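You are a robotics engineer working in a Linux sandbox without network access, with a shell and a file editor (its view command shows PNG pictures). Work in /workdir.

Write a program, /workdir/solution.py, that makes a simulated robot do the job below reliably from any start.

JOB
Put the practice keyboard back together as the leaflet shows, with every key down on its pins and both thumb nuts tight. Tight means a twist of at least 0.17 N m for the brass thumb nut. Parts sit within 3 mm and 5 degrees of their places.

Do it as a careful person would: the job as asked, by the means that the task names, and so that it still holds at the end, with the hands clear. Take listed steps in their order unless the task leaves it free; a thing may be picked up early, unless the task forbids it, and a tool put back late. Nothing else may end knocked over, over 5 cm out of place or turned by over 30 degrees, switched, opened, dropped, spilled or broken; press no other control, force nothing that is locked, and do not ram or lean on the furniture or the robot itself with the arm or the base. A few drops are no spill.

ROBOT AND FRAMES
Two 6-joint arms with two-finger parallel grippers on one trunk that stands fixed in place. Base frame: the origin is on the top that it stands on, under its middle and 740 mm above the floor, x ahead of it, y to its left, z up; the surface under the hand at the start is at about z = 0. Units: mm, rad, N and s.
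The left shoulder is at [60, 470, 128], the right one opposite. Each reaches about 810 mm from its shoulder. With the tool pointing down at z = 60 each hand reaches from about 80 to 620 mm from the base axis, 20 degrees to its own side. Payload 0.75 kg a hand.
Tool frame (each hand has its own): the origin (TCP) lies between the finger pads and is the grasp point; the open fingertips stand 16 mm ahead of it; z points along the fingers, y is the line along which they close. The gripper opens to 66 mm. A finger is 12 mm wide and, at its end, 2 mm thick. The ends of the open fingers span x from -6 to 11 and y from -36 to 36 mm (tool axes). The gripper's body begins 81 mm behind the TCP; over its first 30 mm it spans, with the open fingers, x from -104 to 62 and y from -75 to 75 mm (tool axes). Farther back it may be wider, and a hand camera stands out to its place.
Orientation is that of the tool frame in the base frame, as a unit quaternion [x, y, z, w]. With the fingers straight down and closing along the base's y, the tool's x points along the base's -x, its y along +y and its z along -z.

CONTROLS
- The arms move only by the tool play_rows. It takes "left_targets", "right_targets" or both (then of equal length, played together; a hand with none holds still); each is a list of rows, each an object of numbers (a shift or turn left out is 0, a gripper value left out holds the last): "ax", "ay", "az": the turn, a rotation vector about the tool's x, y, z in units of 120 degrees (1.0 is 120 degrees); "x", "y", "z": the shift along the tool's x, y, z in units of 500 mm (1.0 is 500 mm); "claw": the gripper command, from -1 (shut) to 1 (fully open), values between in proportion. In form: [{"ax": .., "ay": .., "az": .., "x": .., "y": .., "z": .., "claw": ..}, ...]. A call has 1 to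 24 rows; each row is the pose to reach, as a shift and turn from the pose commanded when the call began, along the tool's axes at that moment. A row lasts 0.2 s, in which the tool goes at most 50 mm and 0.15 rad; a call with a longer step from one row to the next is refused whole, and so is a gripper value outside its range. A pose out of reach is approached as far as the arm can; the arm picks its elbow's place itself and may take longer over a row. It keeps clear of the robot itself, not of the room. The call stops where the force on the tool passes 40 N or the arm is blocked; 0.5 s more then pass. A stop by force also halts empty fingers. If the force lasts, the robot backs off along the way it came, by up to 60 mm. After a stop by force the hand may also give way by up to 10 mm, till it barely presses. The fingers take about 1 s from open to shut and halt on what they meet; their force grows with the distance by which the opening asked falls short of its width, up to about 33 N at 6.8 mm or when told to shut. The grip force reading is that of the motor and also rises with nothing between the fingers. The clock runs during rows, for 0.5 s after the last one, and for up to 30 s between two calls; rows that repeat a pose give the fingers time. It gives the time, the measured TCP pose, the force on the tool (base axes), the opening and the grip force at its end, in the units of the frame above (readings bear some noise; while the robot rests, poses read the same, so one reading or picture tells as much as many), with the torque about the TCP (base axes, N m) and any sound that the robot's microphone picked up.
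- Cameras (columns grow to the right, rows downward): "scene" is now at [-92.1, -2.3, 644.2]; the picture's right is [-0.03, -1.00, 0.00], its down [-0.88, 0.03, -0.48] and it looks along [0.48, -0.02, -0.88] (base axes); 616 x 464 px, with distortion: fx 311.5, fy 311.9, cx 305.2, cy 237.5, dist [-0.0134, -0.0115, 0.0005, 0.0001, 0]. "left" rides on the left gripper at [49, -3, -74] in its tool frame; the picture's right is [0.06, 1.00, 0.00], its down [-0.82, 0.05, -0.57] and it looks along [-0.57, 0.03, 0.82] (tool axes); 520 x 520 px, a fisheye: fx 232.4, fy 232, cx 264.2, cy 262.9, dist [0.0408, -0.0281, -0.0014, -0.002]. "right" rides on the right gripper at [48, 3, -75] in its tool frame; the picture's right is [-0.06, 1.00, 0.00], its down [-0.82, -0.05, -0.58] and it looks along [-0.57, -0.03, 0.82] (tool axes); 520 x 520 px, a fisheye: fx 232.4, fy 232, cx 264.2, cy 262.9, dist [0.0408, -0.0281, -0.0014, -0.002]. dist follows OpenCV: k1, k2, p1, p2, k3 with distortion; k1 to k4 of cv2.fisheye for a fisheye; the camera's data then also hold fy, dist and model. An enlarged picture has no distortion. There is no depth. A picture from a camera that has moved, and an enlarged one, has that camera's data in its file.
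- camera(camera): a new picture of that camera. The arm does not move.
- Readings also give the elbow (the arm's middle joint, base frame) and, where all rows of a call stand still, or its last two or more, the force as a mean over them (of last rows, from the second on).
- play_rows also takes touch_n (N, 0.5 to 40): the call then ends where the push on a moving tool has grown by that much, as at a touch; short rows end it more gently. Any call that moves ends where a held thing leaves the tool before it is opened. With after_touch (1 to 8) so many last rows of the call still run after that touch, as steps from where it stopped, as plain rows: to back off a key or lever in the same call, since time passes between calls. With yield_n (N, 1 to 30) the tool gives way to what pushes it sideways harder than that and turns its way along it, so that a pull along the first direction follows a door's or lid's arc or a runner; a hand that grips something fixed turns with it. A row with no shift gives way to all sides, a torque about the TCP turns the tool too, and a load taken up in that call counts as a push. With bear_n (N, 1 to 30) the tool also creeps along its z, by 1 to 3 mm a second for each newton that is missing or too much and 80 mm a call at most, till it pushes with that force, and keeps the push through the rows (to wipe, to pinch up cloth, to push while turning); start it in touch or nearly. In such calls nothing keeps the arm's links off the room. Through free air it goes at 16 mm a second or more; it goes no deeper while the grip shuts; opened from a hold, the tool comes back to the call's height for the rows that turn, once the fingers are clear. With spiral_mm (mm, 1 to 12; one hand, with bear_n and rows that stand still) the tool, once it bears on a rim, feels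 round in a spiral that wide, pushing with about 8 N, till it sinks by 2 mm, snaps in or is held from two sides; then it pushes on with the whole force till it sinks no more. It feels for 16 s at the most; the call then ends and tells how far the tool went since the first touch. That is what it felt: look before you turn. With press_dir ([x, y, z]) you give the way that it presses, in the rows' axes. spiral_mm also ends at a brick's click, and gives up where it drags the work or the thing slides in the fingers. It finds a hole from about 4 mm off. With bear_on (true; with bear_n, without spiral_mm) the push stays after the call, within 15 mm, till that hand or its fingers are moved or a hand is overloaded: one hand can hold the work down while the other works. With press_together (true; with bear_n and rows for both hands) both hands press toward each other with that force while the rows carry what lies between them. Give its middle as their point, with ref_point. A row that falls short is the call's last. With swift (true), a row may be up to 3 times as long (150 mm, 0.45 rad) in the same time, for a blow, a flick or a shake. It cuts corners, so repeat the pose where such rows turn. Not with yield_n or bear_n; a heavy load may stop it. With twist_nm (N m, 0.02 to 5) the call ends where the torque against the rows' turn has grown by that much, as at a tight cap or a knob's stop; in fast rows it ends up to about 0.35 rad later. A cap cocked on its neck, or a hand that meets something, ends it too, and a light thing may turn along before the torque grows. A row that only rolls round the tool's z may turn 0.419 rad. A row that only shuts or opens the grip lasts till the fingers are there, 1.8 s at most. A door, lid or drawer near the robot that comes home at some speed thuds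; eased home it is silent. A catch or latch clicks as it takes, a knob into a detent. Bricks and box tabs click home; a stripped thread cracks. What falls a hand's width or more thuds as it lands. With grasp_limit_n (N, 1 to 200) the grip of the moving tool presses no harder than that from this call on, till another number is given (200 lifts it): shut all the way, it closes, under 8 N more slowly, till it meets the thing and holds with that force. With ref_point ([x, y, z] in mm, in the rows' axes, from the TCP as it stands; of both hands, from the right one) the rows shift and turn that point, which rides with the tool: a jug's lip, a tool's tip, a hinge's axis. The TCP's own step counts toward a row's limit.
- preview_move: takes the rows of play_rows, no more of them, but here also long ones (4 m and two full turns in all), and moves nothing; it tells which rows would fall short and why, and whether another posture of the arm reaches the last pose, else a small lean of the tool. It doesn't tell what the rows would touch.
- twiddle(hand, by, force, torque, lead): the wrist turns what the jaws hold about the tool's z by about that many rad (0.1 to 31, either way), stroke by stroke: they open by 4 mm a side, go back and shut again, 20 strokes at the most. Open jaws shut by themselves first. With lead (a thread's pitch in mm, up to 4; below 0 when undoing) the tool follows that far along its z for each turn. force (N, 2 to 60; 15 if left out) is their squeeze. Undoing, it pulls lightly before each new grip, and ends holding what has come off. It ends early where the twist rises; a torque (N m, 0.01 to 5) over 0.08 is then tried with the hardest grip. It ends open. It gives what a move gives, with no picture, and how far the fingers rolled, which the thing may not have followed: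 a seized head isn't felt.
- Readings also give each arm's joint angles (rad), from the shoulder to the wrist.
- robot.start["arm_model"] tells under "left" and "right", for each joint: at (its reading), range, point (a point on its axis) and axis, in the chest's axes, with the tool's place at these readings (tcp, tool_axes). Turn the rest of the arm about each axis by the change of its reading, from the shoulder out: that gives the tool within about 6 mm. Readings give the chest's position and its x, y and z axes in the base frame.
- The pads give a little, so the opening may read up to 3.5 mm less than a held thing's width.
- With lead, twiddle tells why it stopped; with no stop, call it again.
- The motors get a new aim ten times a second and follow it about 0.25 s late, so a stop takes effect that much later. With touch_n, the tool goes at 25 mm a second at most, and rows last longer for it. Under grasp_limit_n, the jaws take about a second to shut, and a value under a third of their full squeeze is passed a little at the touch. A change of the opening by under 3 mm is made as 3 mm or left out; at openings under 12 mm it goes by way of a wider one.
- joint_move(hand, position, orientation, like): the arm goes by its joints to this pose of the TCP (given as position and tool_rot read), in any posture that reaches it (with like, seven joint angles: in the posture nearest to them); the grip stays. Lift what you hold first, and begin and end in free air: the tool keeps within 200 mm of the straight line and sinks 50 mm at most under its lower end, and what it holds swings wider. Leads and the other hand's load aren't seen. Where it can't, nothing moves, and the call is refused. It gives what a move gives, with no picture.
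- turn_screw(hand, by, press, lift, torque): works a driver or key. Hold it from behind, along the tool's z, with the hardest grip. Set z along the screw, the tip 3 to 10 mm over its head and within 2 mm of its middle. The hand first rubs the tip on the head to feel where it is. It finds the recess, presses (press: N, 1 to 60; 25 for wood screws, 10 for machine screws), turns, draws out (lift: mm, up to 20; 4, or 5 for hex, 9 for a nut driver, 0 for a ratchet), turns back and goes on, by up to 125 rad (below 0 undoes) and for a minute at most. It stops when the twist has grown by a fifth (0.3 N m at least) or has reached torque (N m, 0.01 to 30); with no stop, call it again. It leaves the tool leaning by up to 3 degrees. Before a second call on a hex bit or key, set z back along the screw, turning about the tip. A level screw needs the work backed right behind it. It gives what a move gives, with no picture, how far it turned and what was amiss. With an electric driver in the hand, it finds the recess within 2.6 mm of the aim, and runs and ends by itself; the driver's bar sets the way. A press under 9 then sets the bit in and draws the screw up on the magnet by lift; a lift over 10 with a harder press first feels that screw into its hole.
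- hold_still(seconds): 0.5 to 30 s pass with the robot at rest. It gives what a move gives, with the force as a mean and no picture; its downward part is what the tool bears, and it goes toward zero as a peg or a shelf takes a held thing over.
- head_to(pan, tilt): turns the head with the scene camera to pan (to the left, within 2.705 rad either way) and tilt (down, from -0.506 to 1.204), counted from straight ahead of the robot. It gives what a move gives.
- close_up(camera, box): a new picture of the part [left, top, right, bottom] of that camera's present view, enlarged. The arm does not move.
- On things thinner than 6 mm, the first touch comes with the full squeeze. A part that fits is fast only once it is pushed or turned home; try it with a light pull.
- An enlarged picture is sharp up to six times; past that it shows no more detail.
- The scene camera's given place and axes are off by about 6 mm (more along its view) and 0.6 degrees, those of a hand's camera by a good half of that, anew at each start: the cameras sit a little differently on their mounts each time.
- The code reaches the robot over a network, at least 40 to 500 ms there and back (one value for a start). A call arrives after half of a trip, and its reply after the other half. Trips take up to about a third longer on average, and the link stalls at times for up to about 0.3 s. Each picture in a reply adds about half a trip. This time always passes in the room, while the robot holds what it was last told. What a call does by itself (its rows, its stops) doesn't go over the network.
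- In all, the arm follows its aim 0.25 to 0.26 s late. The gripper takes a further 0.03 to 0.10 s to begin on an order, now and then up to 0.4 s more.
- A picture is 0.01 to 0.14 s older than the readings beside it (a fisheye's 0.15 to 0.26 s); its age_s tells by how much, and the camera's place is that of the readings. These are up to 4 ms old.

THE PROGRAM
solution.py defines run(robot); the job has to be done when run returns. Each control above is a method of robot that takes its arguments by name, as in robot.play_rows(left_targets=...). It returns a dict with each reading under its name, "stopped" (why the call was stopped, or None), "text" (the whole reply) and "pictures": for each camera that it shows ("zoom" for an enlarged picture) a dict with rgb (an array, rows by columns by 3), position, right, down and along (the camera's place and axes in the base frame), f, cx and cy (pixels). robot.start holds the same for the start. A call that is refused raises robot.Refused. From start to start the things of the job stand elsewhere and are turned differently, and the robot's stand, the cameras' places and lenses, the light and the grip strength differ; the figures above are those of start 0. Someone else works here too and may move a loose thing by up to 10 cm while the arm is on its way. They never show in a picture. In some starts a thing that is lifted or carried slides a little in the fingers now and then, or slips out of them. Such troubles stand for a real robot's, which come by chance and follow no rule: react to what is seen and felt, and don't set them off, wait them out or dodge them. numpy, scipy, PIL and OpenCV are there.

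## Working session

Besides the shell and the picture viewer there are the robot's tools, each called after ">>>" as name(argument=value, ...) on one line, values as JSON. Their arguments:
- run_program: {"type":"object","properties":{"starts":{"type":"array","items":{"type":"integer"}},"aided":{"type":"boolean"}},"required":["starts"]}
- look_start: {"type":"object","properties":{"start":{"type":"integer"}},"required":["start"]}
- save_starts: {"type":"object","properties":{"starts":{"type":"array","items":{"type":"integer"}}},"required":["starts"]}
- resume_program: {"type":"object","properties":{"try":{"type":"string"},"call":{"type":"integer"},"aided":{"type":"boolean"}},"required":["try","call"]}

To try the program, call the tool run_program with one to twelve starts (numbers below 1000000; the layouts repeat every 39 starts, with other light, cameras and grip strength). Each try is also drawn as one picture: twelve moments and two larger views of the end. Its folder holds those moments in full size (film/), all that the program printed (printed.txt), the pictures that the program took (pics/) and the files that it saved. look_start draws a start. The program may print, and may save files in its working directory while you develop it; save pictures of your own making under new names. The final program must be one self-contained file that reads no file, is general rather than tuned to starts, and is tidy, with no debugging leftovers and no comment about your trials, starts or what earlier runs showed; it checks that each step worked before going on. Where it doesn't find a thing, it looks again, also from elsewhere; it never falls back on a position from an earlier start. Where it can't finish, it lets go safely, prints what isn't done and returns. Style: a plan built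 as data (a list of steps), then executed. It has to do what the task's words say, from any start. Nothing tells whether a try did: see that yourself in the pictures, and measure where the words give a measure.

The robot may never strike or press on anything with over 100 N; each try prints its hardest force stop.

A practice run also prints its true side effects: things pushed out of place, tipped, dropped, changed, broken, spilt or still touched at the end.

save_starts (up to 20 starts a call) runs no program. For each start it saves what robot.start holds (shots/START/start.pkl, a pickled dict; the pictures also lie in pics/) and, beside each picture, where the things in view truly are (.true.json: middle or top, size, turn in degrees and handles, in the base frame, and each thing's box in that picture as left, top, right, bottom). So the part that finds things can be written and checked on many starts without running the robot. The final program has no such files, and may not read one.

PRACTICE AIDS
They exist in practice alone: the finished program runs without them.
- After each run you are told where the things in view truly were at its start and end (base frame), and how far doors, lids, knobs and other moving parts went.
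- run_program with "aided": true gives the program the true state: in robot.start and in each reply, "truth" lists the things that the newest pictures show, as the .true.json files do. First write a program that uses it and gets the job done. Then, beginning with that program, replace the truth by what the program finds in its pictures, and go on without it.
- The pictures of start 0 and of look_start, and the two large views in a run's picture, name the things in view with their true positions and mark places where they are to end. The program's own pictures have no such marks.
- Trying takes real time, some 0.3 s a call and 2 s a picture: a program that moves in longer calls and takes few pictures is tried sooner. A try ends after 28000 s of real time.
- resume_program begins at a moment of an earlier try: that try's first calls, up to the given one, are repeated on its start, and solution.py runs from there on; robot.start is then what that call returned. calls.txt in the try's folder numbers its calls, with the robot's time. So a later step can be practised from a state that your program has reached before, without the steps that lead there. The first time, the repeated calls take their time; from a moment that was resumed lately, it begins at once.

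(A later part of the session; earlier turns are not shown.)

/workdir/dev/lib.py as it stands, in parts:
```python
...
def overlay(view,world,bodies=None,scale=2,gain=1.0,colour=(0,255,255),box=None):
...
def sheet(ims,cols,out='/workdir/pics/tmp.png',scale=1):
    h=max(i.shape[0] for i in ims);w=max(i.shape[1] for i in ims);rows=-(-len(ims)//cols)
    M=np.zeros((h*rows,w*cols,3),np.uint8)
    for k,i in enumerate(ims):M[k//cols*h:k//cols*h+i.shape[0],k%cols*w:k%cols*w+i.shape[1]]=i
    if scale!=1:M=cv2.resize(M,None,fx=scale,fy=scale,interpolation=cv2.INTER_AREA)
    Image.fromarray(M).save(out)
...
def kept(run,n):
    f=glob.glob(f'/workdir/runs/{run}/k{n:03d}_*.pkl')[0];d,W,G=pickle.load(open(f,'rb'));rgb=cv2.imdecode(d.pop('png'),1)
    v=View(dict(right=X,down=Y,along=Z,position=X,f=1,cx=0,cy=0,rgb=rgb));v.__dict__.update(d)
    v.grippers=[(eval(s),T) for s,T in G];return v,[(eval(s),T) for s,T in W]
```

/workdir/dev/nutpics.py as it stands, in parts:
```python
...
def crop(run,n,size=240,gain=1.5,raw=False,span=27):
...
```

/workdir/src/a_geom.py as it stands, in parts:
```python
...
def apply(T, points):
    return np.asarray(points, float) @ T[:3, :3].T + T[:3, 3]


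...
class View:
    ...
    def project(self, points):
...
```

>>> run_program(starts=[78,79,41,43], aided=true)

```text
start 78: the program ran to its end; ended at 811 s after 371 calls; force stops 0; side effects: none; picture: runs/030_start78/film.png
truly, at the start (base frame, mm): red-dot piano key middle [431.0, 192.0, 22.0], turned 180.0 degrees; orange-dot piano key middle [543.0, -408.0, 9.0], turned -92.0 degrees; yellow-dot piano key middle [327.0, -332.0, 22.0], turned 0.0 degrees; green-dot piano key middle [480.0, 192.0, 22.0], turned 180.0 degrees; teal-dot piano key middle [336.0, 192.0, 22.0], turned 180.0 degrees; blue-dot piano key middle [379.0, -332.0, 22.0], turned 0.0 degrees; purple-dot piano key middle [392.0, 192.0, 22.0], turned 180.0 degrees; pink-dot piano key middle [433.0, -332.0, 22.0], turned 0.0 degrees; black piano key middle [290.0, 167.0, 24.0], turned 180.0 degrees; black piano key middle [247.0, 167.0, 24.0], turned 180.0 degrees; black piano key middle [204.0, 167.0, 24.0], turned 180.0 degrees; black piano key middle [282.0, -307.0, 24.0], turned 0.0 degrees; black piano key middle [237.0, -307.0, 24.0], turned 0.0 degrees; cheek block middle [533.0, 255.0, 17.0], turned 177.0 degrees; cheek block middle [425.0, -478.0, 25.0], turned -90.0 degrees; front slat middle [185.0, -70.0, 21.0], turned -90.0 degrees
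truly, at the end (base frame, mm): red-dot piano key middle [385.0, 12.0, 54.0], turned -90.0 degrees; orange-dot piano key middle [385.0, -11.0, 54.0], turned -90.0 degrees; yellow-dot piano key middle [385.0, -35.0, 54.0], turned -90.0 degrees; green-dot piano key middle [200.0, -425.0, 19.0], turned -165.0 degrees; teal-dot piano key middle [336.0, 192.0, 22.0], turned 180.0 degrees; blue-dot piano key middle [379.0, -332.0, 22.0], turned 0.0 degrees; purple-dot piano key middle [392.0, 192.0, 22.0], turned 180.0 degrees; pink-dot piano key middle [433.0, -332.0, 22.0], turned 0.0 degrees; black piano key middle [290.0, 167.0, 24.0], turned 180.0 degrees; black piano key middle [247.0, 167.0, 24.0], turned 180.0 degrees; black piano key middle [204.0, 167.0, 24.0], turned 180.0 degrees; black piano key middle [282.0, -307.0, 24.0], turned 0.0 degrees; black piano key middle [237.0, -307.0, 24.0], turned 0.0 degrees; cheek block middle [533.0, 255.0, 17.0], turned 177.0 degrees; cheek block middle [425.0, -478.0, 25.0], turned -90.0 degrees; front slat middle [185.0, -70.0, 21.0], turned -90.0 degrees
seating the white key F: the white key F is not seen in the other hand
seating the white key F: the white key F is not seen in the other hand
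seating the white key F: the fingers missed the white key F
seating the white key F: the fingers missed the white key F
seating the white key F: the fingers missed the white key F
seating the white key F: the fingers missed the white key F
Not done: seating the white key F; seating the white key G; seating the white key A; seating the white key B; seating the white key top C; seating the black key C sharp; seating the black key D sharp; seating the black key F sharp; seating the black key G sharp; seating the black key A sharp; seating the left cheek; seating the right cheek; seating the front slat; seating the red rail; seating the left thumb nut; seating the right thumb nut; tightening the left thumb nut; tightening the right thumb nut

start 79: the program ran to its end; ended at 2851 s after 1391 calls; force stops 0; side effects: none; picture: runs/030_start79/film.png
truly, at the start (base frame, mm): red-dot piano key middle [431.0, 342.0, 22.0], turned 180.0 degrees; orange-dot piano key middle [485.0, -182.0, 22.0], turned 0.0 degrees; yellow-dot piano key middle [327.0, -182.0, 22.0], turned 0.0 degrees; green-dot piano key middle [480.0, 342.0, 22.0], turned 180.0 degrees; teal-dot piano key middle [336.0, 342.0, 22.0], turned -180.0 degrees; blue-dot piano key middle [379.0, -182.0, 22.0], turned 0.0 degrees; purple-dot piano key middle [392.0, 342.0, 22.0], turned -180.0 degrees; pink-dot piano key middle [433.0, -182.0, 22.0], turned 0.0 degrees; black piano key middle [290.0, 317.0, 24.0], turned -180.0 degrees; black piano key middle [247.0, 317.0, 24.0], turned 180.0 degrees; black piano key middle [204.0, 317.0, 24.0], turned 180.0 degrees; black piano key middle [282.0, -157.0, 24.0], turned 0.0 degrees; black piano key middle [237.0, -157.0, 24.0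], turned 0.0 degrees; cheek block middle [516.0, 539.0, 11.0], turned -115.0 degrees; cheek block middle [425.0, -328.0, 25.0], turned -90.0 degrees; front slat middle [185.0, 80.0, 21.0], turned -90.0 degrees
truly, at the end (base frame, mm): red-dot piano key middle [382.0, 165.0, 54.0], turned -89.0 degrees; orange-dot piano key middle [384.0, 141.0, 54.0], turned -89.0 degrees; yellow-dot piano key middle [384.0, 118.0, 54.0], turned -89.0 degrees; green-dot piano key middle [385.0, 95.0, 54.0], turned -88.0 degrees; teal-dot piano key middle [386.0, 71.0, 54.0], turned -89.0 degrees; blue-dot piano key middle [385.0, 48.0, 54.0], turned -89.0 degrees; purple-dot piano key middle [386.0, 24.0, 54.0], turned -89.0 degrees; pink-dot piano key middle [385.0, 1.0, 54.0], turned -89.0 degrees; black piano key middle [409.0, 128.0, 56.0], turned -89.0 degrees; black piano key middle [407.0, 156.0, 56.0], turned -89.0 degrees; black piano key middle [410.0, 86.0, 56.0], turned -89.0 degrees; black piano key middle [409.0, 60.0, 56.0], turned -89.0 degrees; black piano key middle [410.0, 33.0, 56.0], turned -89.0 degrees; cheek block middle [337.0, -25.0, 45.0], turned -89.0 degrees; cheek block middle [333.0, 189.0, 45.0], turned 92.0 degrees; front slat middle [266.0, 81.0, 41.0], turned -89.0 degrees
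seating the white key C: dropped in practice
seating the white key E: dropped in practice
seating the white key F: dropped in practice
seating the left cheek: dropped in practice
seating the right cheek: dropped in practice
seating the front slat: dropped in practice
The keyboard is together and both thumb nuts are tight.

start 41: the program ran to its end; ended at 356 s after 156 calls; force stops 0; side effects: none; picture: runs/030_start41/film.png
truly, at the start (base frame, mm): red-dot piano key middle [431.0, 242.0, 22.0], turned 180.0 degrees; orange-dot piano key middle [485.0, -282.0, 22.0], turned 0.0 degrees; yellow-dot piano key middle [327.0, -282.0, 22.0], turned 0.0 degrees; green-dot piano key middle [480.0, 242.0, 22.0], turned 180.0 degrees; teal-dot piano key middle [336.0, 242.0, 22.0], turned 180.0 degrees; blue-dot piano key middle [379.0, -282.0, 22.0], turned 0.0 degrees; purple-dot piano key middle [392.0, 242.0, 22.0], turned 180.0 degrees; pink-dot piano key middle [433.0, -282.0, 22.0], turned 0.0 degrees; black piano key middle [290.0, 217.0, 24.0], turned 180.0 degrees; black piano key middle [247.0, 217.0, 24.0], turned 180.0 degrees; black piano key middle [151.0, 219.0, 22.0], turned 32.0 degrees; black piano key middle [282.0, -257.0, 24.0], turned 0.0 degrees; black piano key middle [153.0, -251.0, 22.0], turned -134.0 degrees; cheek block middle [425.0, 388.0, 25.0], turned -90.0 degrees; cheek block middle [425.0, -428.0, 25.0], turned -90.0 degrees; front slat middle [126.0, -53.0, 4.0], turned 80.0 degrees
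truly, at the end (base frame, mm): red-dot piano key middle [385.0, 62.0, 54.0], turned -90.0 degrees; orange-dot piano key middle [409.0, -266.0, 17.0], turned -89.0 degrees; yellow-dot piano key middle [327.0, -282.0, 22.0], turned 0.0 degrees; green-dot piano key middle [480.0, 242.0, 22.0], turned 180.0 degrees; teal-dot piano key middle [336.0, 242.0, 22.0], turned 180.0 degrees; blue-dot piano key middle [378.0, -282.0, 22.0], turned 0.0 degrees; purple-dot piano key middle [392.0, 242.0, 22.0], turned 180.0 degrees; pink-dot piano key middle [435.0, -282.0, 22.0], turned -1.0 degrees; black piano key middle [290.0, 217.0, 24.0], turned 180.0 degrees; black piano key middle [247.0, 217.0, 24.0], turned 180.0 degrees; black piano key middle [151.0, 219.0, 22.0], turned 32.0 degrees; black piano key middle [282.0, -257.0, 24.0], turned 0.0 degrees; black piano key middle [153.0, -251.0, 22.0], turned -134.0 degrees; cheek block middle [425.0, 388.0, 25.0], turned -90.0 degrees; cheek block middle [425.0, -428.0, 25.0], turned -90.0 degrees; front slat middle [126.0, -53.0, 4.0], turned 80.0 degrees
seating the white key D: dropped in practice
seating the white key D: no white key D was found that can be brought to its place
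seating the white key D: no white key D was found that can be brought to its place
seating the white key D: no white key D was found that can be brought to its place
seating the white key D: no white key D was found that can be brought to its place
seating the white key D: no white key D was found that can be brought to its place
Not done: seating the white key D; seating the white key E; seating the white key F; seating the white key G; seating the white key A; seating the white key B; seating the white key top C; seating the black key C sharp; seating the black key D sharp; seating the black key F sharp; seating the black key G sharp; seating the black key A sharp; seating the left cheek; seating the right cheek; seating the front slat; seating the red rail; seating the left thumb nut; seating the right thumb nut; tightening the left thumb nut; tightening the right thumb nut

start 43: the program ran to its end; ended at 449 s after 182 calls; force stops 0; side effects: none; picture: runs/030_start43/film.png
truly, at the start (base frame, mm): red-dot piano key middle [431.0, 292.0, 22.0], turned 180.0 degrees; orange-dot piano key middle [485.0, -232.0, 22.0], turned 0.0 degrees; yellow-dot piano key middle [327.0, -232.0, 22.0], turned 0.0 degrees; green-dot piano key middle [480.0, 292.0, 22.0], turned 180.0 degrees; teal-dot piano key middle [336.0, 292.0, 22.0], turned -180.0 degrees; blue-dot piano key middle [379.0, -232.0, 22.0], turned 0.0 degrees; purple-dot piano key middle [392.0, 292.0, 22.0], turned -180.0 degrees; pink-dot piano key middle [433.0, -232.0, 22.0], turned 0.0 degrees; black piano key middle [290.0, 267.0, 24.0], turned -180.0 degrees; black piano key middle [247.0, 267.0, 24.0], turned 180.0 degrees; black piano key middle [143.0, 257.0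, 22.0], turned -115.0 degrees; black piano key middle [282.0, -207.0, 24.0], turned 0.0 degrees; black piano key middle [237.0, -207.0, 24.0], turned 0.0 degrees; cheek block middle [517.0, 484.0, 11.0], turned 90.0 degrees; cheek block middle [425.0, -378.0, 25.0], turned -90.0 degrees; front slat middle [185.0, 30.0, 21.0], turned -90.0 degrees
truly, at the end (base frame, mm): red-dot piano key middle [384.0, 113.0, 54.0], turned -90.0 degrees; orange-dot piano key middle [459.0, -230.0, 17.0], turned 90.0 degrees; yellow-dot piano key middle [327.0, -232.0, 22.0], turned 0.0 degrees; green-dot piano key middle [480.0, 292.0, 22.0], turned 180.0 degrees; teal-dot piano key middle [336.0, 292.0, 22.0], turned -180.0 degrees; blue-dot piano key middle [379.0, -232.0, 22.0], turned 0.0 degrees; purple-dot piano key middle [392.0, 292.0, 22.0], turned -180.0 degrees; pink-dot piano key middle [433.0, -232.0, 22.0], turned 0.0 degrees; black piano key middle [290.0, 267.0, 24.0], turned 180.0 degrees; black piano key middle [247.0, 267.0, 24.0], turned 180.0 degrees; black piano key middle [143.0, 257.0, 22.0], turned -115.0 degrees; black piano key middle [282.0, -207.0, 24.0], turned 0.0 degrees; black piano key middle [237.0, -207.0, 24.0], turned 0.0 degrees; cheek block middle [517.0, 484.0, 11.0], turned 90.0 degrees; cheek block middle [425.0, -378.0, 25.0], turned -90.0 degrees; front slat middle [185.0, 30.0, 21.0], turned -90.0 degrees
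seating the white key D: dropped in practice
seating the white key D: no white key D was found that can be brought to its place
seating the white key D: no white key D was found that can be brought to its place
seating the white key D: no white key D was found that can be brought to its place
seating the white key D: no white key D was found that can be brought to its place
seating the white key D: no white key D was found that can be brought to its place
Not done: seating the white key D; seating the white key E; seating the white key F; seating the white key G; seating the white key A; seating the white key B; seating the white key top C; seating the black key C sharp; seating the black key D sharp; seating the black key F sharp; seating the black key G sharp; seating the black key A sharp; seating the left cheek; seating the right cheek; seating the front slat; seating the red rail; seating the left thumb nut; seating the right thumb nut; tightening the left thumb nut; tightening the right thumb nut
```

```bash
cd /workdir; for r in 030_start41 030_start43; do echo "## $r"; grep -n "DROP" -B2 runs/$r/log.txt | cut -c1-140; awk '/DROP/{f=1} f' runs/$r/log.txt | grep "found\|route\|TROUBLE" | cut -c1-150 | head -8; ls runs/$r | grep search | tr '\n' ' '; done
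```

```text
## 030_start41
188- 484 route white key D 0.0 [('right', array([-40.,   0.,  17.]), array([ 0.5,  0. , -0.9]), 0)]
189- 484   travel right [354.  33. 129.] via 4 margin 4.5 q [ 1.2   0.77  0.8  -0.51  1.43 -1.86]
190: 487 DROP white key D [ 402. -269.  173.] in frame [  -1. -244.  171.]
 494 TROUBLE seating the white key D Trouble('dropped in practice') 
 523 found white key D 0.70 [ 406. -273.   18.] [-0.02  1.    0.02]
 523 route white key D inf []
 523 TROUBLE seating the white key D Trouble('no white key D was found that can be brought to its place') 
 562 found white key D 0.70 [ 407. -273.   18.] [-0.02  1.    0.02]
 562 route white key D inf []
 562 TROUBLE seating the white key D Trouble('no white key D was found that can be brought to its place') 
 600 found white key D 0.70 [ 407. -273.   17.] [-0.02  1.    0.02]
k001_search.pkl k050_search.pkl k068_search.pkl k086_search.pkl k104_search.pkl k122_search.pkl k140_search.pkl ## 030_start43
216- 598 route white key D 8.5 [('right', array([26., -0.,  9.]), array([-0.3,  0. , -1. ]), 0), ('left', array([-40.,   0.,  11.]), array([
217- 598   travel right [200. -41. 125.] via 2 margin 7.0 q [1.22 0.17 1.78 0.12 0.83 2.72]
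218: 600 DROP white key D [ 481. -229.   93.] in frame [  84. -261.   90.]
 603 TROUBLE seating the white key D Trouble('dropped in practice') 
 637 found white key D 0.70 [ 459. -229.   18.] [-0.02  1.    0.02]
 638 route white key D inf []
 638 TROUBLE seating the white key D Trouble('no white key D was found that can be brought to its place') 
 682 found white key D 0.70 [ 459. -229.   18.] [-0.02  1.    0.02]
 682 route white key D inf []
 682 TROUBLE seating the white key D Trouble('no white key D was found that can be brought to its place') 
 731 found white key D 0.70 [ 459. -229.   18.] [-0.02  1.    0.02]
k001_search.pkl k020_search.pkl k021_search.pkl k022_search.pkl k024_search.pkl k054_search.pkl k072_search.pkl k090_search.pkl k108_search.pkl k126_search.pkl k144_search.pkl 
```

```bash
cd /workdir; awk '/== seating the white key F/{f=1} f' runs/030_start78/log.txt | grep "found\|route\|TROUBLE\|DROP\|sight white key F\|grip .* 0 " | sed 's/array//g;s/  */ /g' | cut -c1-190 | head -60
```

```text
 676 route white key F 5.8 [('left', ([-40., 0., 16.]), ([ 0.5, -0. , -0.9]), 0)]
 692 sight white key F 0.06 182 [-14.61 -4.6 0.32 -0.06 -0.12 -3.52]
 742 found white key F 0.31 [454. 294. 18.] [ 0.02 -0.05 -1. ]
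 743 route white key F 22.6 [('left', ([25., -0., 12.]), ([ 0., -0., 1.]), 0), ('right', ([-28., -5., 10.]), ([ 0., -1., -0.]), 0), ('left', ([-62., 0., 16.]), ([ 0.5, -0. , -0.9]), 0)]
 772 sight white key F 0.62 126 [-0.98 1.81 -0.21 0.37 -0.04 -0.42]
 778 sight white key F 0.48 137 [-0.04 -0.18 -1.59 0.38 -0.09 0.07]
 787 grip left 0 11.3 33.2 None
 793 sight white key F 0.51 131 [ 0.56 -1.84 -0.96 -0.14 0.05 -0.13]
 793 route white key F 20.5 [('left', ([23., 0., 11.]), ([-0., -0., 1.]), 0), ('right', ([-28., -5., 10.]), ([ 0., -1., -0.]), 0), ('left', ([-62., 0., 16.]), ([ 0.5, -0. , -0.9]), 0)]
 818 sight white key F 0.71 84 [ 8.2 4.12 -5.25 0.33 -2.52 -2.63]
 826 sight white key F 0.42 89 [-1.19 -1.98 0.94 -0.14 1.46 1.28]
 834 grip right 0 19.2 33.4 None
 845 sight white key F 0.60 97 [-0.15 -0.72 0.81 -0.2 1.6 0.76]
 846 route white key F 21.3 [('right', ([-28., -6., 10.]), ([ 0., -1., 0.]), 0), ('left', ([25., 0., 8.]), ([ 0., 0., -1.]), 0), ('right', ([-62., 0., 16.]), ([ 0.5, -0. , -0.9]), 0)]
 880 sight white key F 0.24 107 [-3.53 0.01 -3. 0.04 0.4 -0.34]
 880 TROUBLE seating the white key F Trouble('the white key F is not seen in the other hand') 
 882 grip right 0 19.2 32.6 None
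 915 sight white key F 0.57 137 [ 0.04 -0.19 -0.39 0.09 -0.44 -0.08]
 916 route white key F 21.3 [('right', ([-28., -6., 10.]), ([ 0., -1., -0.]), 0), ('left', ([25., 0., 8.]), ([ 0., 0., -1.]), 0), ('right', ([-62., 0., 16.]), ([ 0.5, -0. , -0.9]), 0)]
 935 sight white key F 0.35 135 [-17.08 8.83 3.72 -0.56 -1.56 1.93]
 935 TROUBLE seating the white key F Trouble('the white key F is not seen in the other hand') 
 937 grip right 0 19.2 33.1 None
 994 route white key F 13.5 [('right', ([-28., -5., 10.]), ([ 0., -1., -0.]), 0), ('left', ([-62., 0., 16.]), ([ 0.5, -0. , -0.9]), 0)]
1003 sight white key F 0.80 145 [-4.7 -3.26 -5.87 -1.87 -2.14 -1.53]
1009 sight white key F 0.62 164 [ 0.11 0. -1.26 -0.24 -0.21 0.01]
1015 grip right 0 0.0 23.8 None
1019 TROUBLE seating the white key F Trouble('the fingers missed the white key F') 
1030 sight white key F 0.44 218 [-0.6 1.77 -0.36 0.08 0. -0.03]
1034 route white key F 15.6 [('right', ([-28., -5., 10.]), ([ 0., -1., -0.]), -7), ('left', ([-62., 0., 16.]), ([ 0.5, -0. , -0.9]), 0)]
1044 sight white key F 0.82 179 [ 0.53 -2. 0.14 -0.46 0.7 0.11]
1051 sight white key F 0.33 167 [ 0.1 -0.23 -0.83 -0.32 -0.43 -0.19]
1054 route white key F 14.7 [('right', ([-28., -5., 10.]), ([ 0., -1., -0.]), 0), ('left', ([-62., 0., 16.]), ([ 0.5, -0. , -0.9]), 0)]
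1062 sight white key F 0.84 150 [-0.24 -0.25 0.05 -0.39 -0.36 -0.18]
1069 sight white key F 0.76 142 [ 0.24 -0.12 -1.13 -0.41 -0.45 0.09]
1076 grip right 0 0.0 25.9 None
1079 TROUBLE seating the white key F Trouble('the fingers missed the white key F') 
1089 sight white key F 0.48 219 [-0.11 1.43 -0.35 0.59 0.53 -0.01]
1093 route white key F 15.2 [('right', ([-28., -5., 10.]), ([ 0., -1., -0.]), 0), ('left', ([-62., 0., 16.]), ([ 0.5, -0. , -0.9]), 0)]
1101 sight white key F 0.87 142 [-0.37 -0.92 1.18 -0.41 -0.36 -0.08]
1109 sight white key F 0.59 138 [ 0.1 -0.81 -0.87 -0.32 -0.33 -0.12]
1118 grip right 0 0.0 26.1 None
1122 TROUBLE seating the white key F Trouble('the fingers missed the white key F') 
1131 sight white key F 0.33 222 [-0.81 2.76 -0.54 -0.05 -0.01 0.29]
1135 route white key F 15.7 [('right', ([-28., -5., 10.]), ([ 0., -1., -0.]), -7), ('left', ([-62., 0., 16.]), ([ 0.5, -0. , -0.9]), 0)]
1141 sight white key F 0.82 133 [ 2.71 -3.61 0.2 -0.12 0.18 -0.14]
1157 sight white key F 0.21 170 [-0.96 1.3 -0.49 0.55 0.79 0.37]
1160 route white key F 15.0 [('right', ([-28., -5., 10.]), ([ 0., -1., -0.]), 0), ('left', ([-62., 0., 16.]), ([ 0.5, -0. , -0.9]), 0)]
1170 sight white key F 0.52 194 [-1.42 2.19 0.42 -0.13 -0.04 0.96]
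1177 sight white key F 0.35 205 [ 0.13 0.26 -0.78 -0.03 -0.29 0.23]
1186 grip right 0 0.0 25.5 None
1190 TROUBLE seating the white key F Trouble('the fingers missed the white key F') 
1201 sight white key F 0.33 224 [-1.33 1.03 -0.32 0.11 0.04 -0.94]
```

```bash
cd /workdir; awk '$1+0>=676 && $1+0<=1080' runs/030_start78/log.txt | grep -A1 "found\|sight white key F" | grep -v "^--" | sed 's/  */ /g' | awk '/\[k/{printf " %s",$2;next}/found|sight/{printf "\n%s",substr($0,1,32)}'; echo; cat > dev/crop.py <<'E'
exec(open('/workdir/dev/lib.py').read())
# crop.py cols run:n:shape[:scale] ... : the neighbourhood of a body, outlined
ims=[]
for a in sys.argv[2:]:
    run,n,sh,*sc=a.split(':');v,W=kept(run,int(n));i=[k for k,w in enumerate(W) if w[0] is eval(sh)][0]
    px=v.project(apply(W[i][1],W[i][0].corners));m=25 if v.model else 70;lo=np.maximum(px.min(0)-m,0);hi=np.minimum(px.max(0)+m,v.size)
    s=float(sc[0]) if sc else min(3,600/(hi-lo).max())
    ims.append(overlay(v,W,[i],s,1.4,(255,0,255),box=np.r_[lo,hi]))
sheet(ims,int(sys.argv[1]))
E
python dev/crop.py 2 "030_start41:50:WHITE_KEYS[1]" "030_start43:54:WHITE_KEYS[1]"
```

```text
 692 sight white key F 0.06 182  [k050]
 742 found white key F 0.31 [454 [k051]
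 772 sight white key F 0.62 126  [k052]
 778 sight white key F 0.48 137  [k053]
 793 sight white key F 0.51 131  [k054]
 818 sight white key F 0.71 84 [ [k055]
 826 sight white key F 0.42 89 [ [k056]
 845 sight white key F 0.60 97 [ [k057]
 880 sight white key F 0.24 107  [k058]
 915 sight white key F 0.57 137  [k075]
 935 sight white key F 0.35 135  [k076]
1003 sight white key F 0.80 145  [k093]
1009 sight white key F 0.62 164  [k094]
1030 sight white key F 0.44 218  [k095]
1044 sight white key F 0.82 179  [k112]
1051 sight white key F 0.33 167  [k113]
1062 sight white key F 0.84 150  [k114]
1069 sight white key F 0.76 142  [k115]
```

View /workdir/pics/tmp.png

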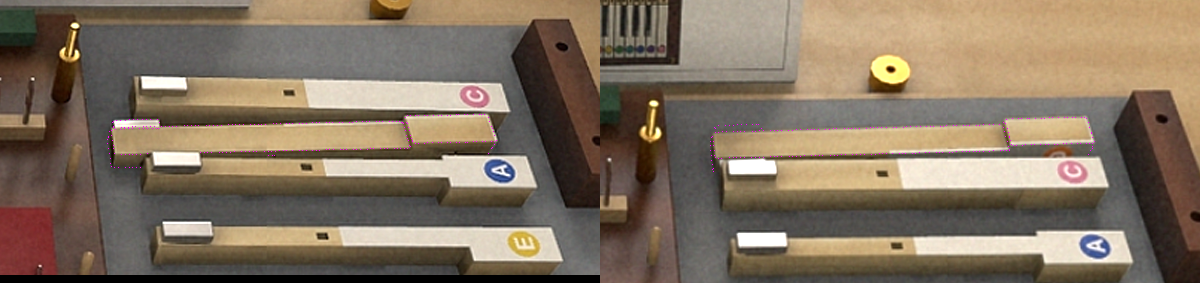

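```bash
cd /workdir; S="WHITE_KEYS[3]"; python dev/crop.py 4 "030_start78:51:$S:2.2" "030_start78:52:$S:1" "030_start78:54:$S:1" "030_start78:55:$S:1" "030_start78:57:$S:1" "030_start78:58:$S:1" "030_start78:93:$S:1" "030_start78:115:$S:1"
```

```text
(no output)
```

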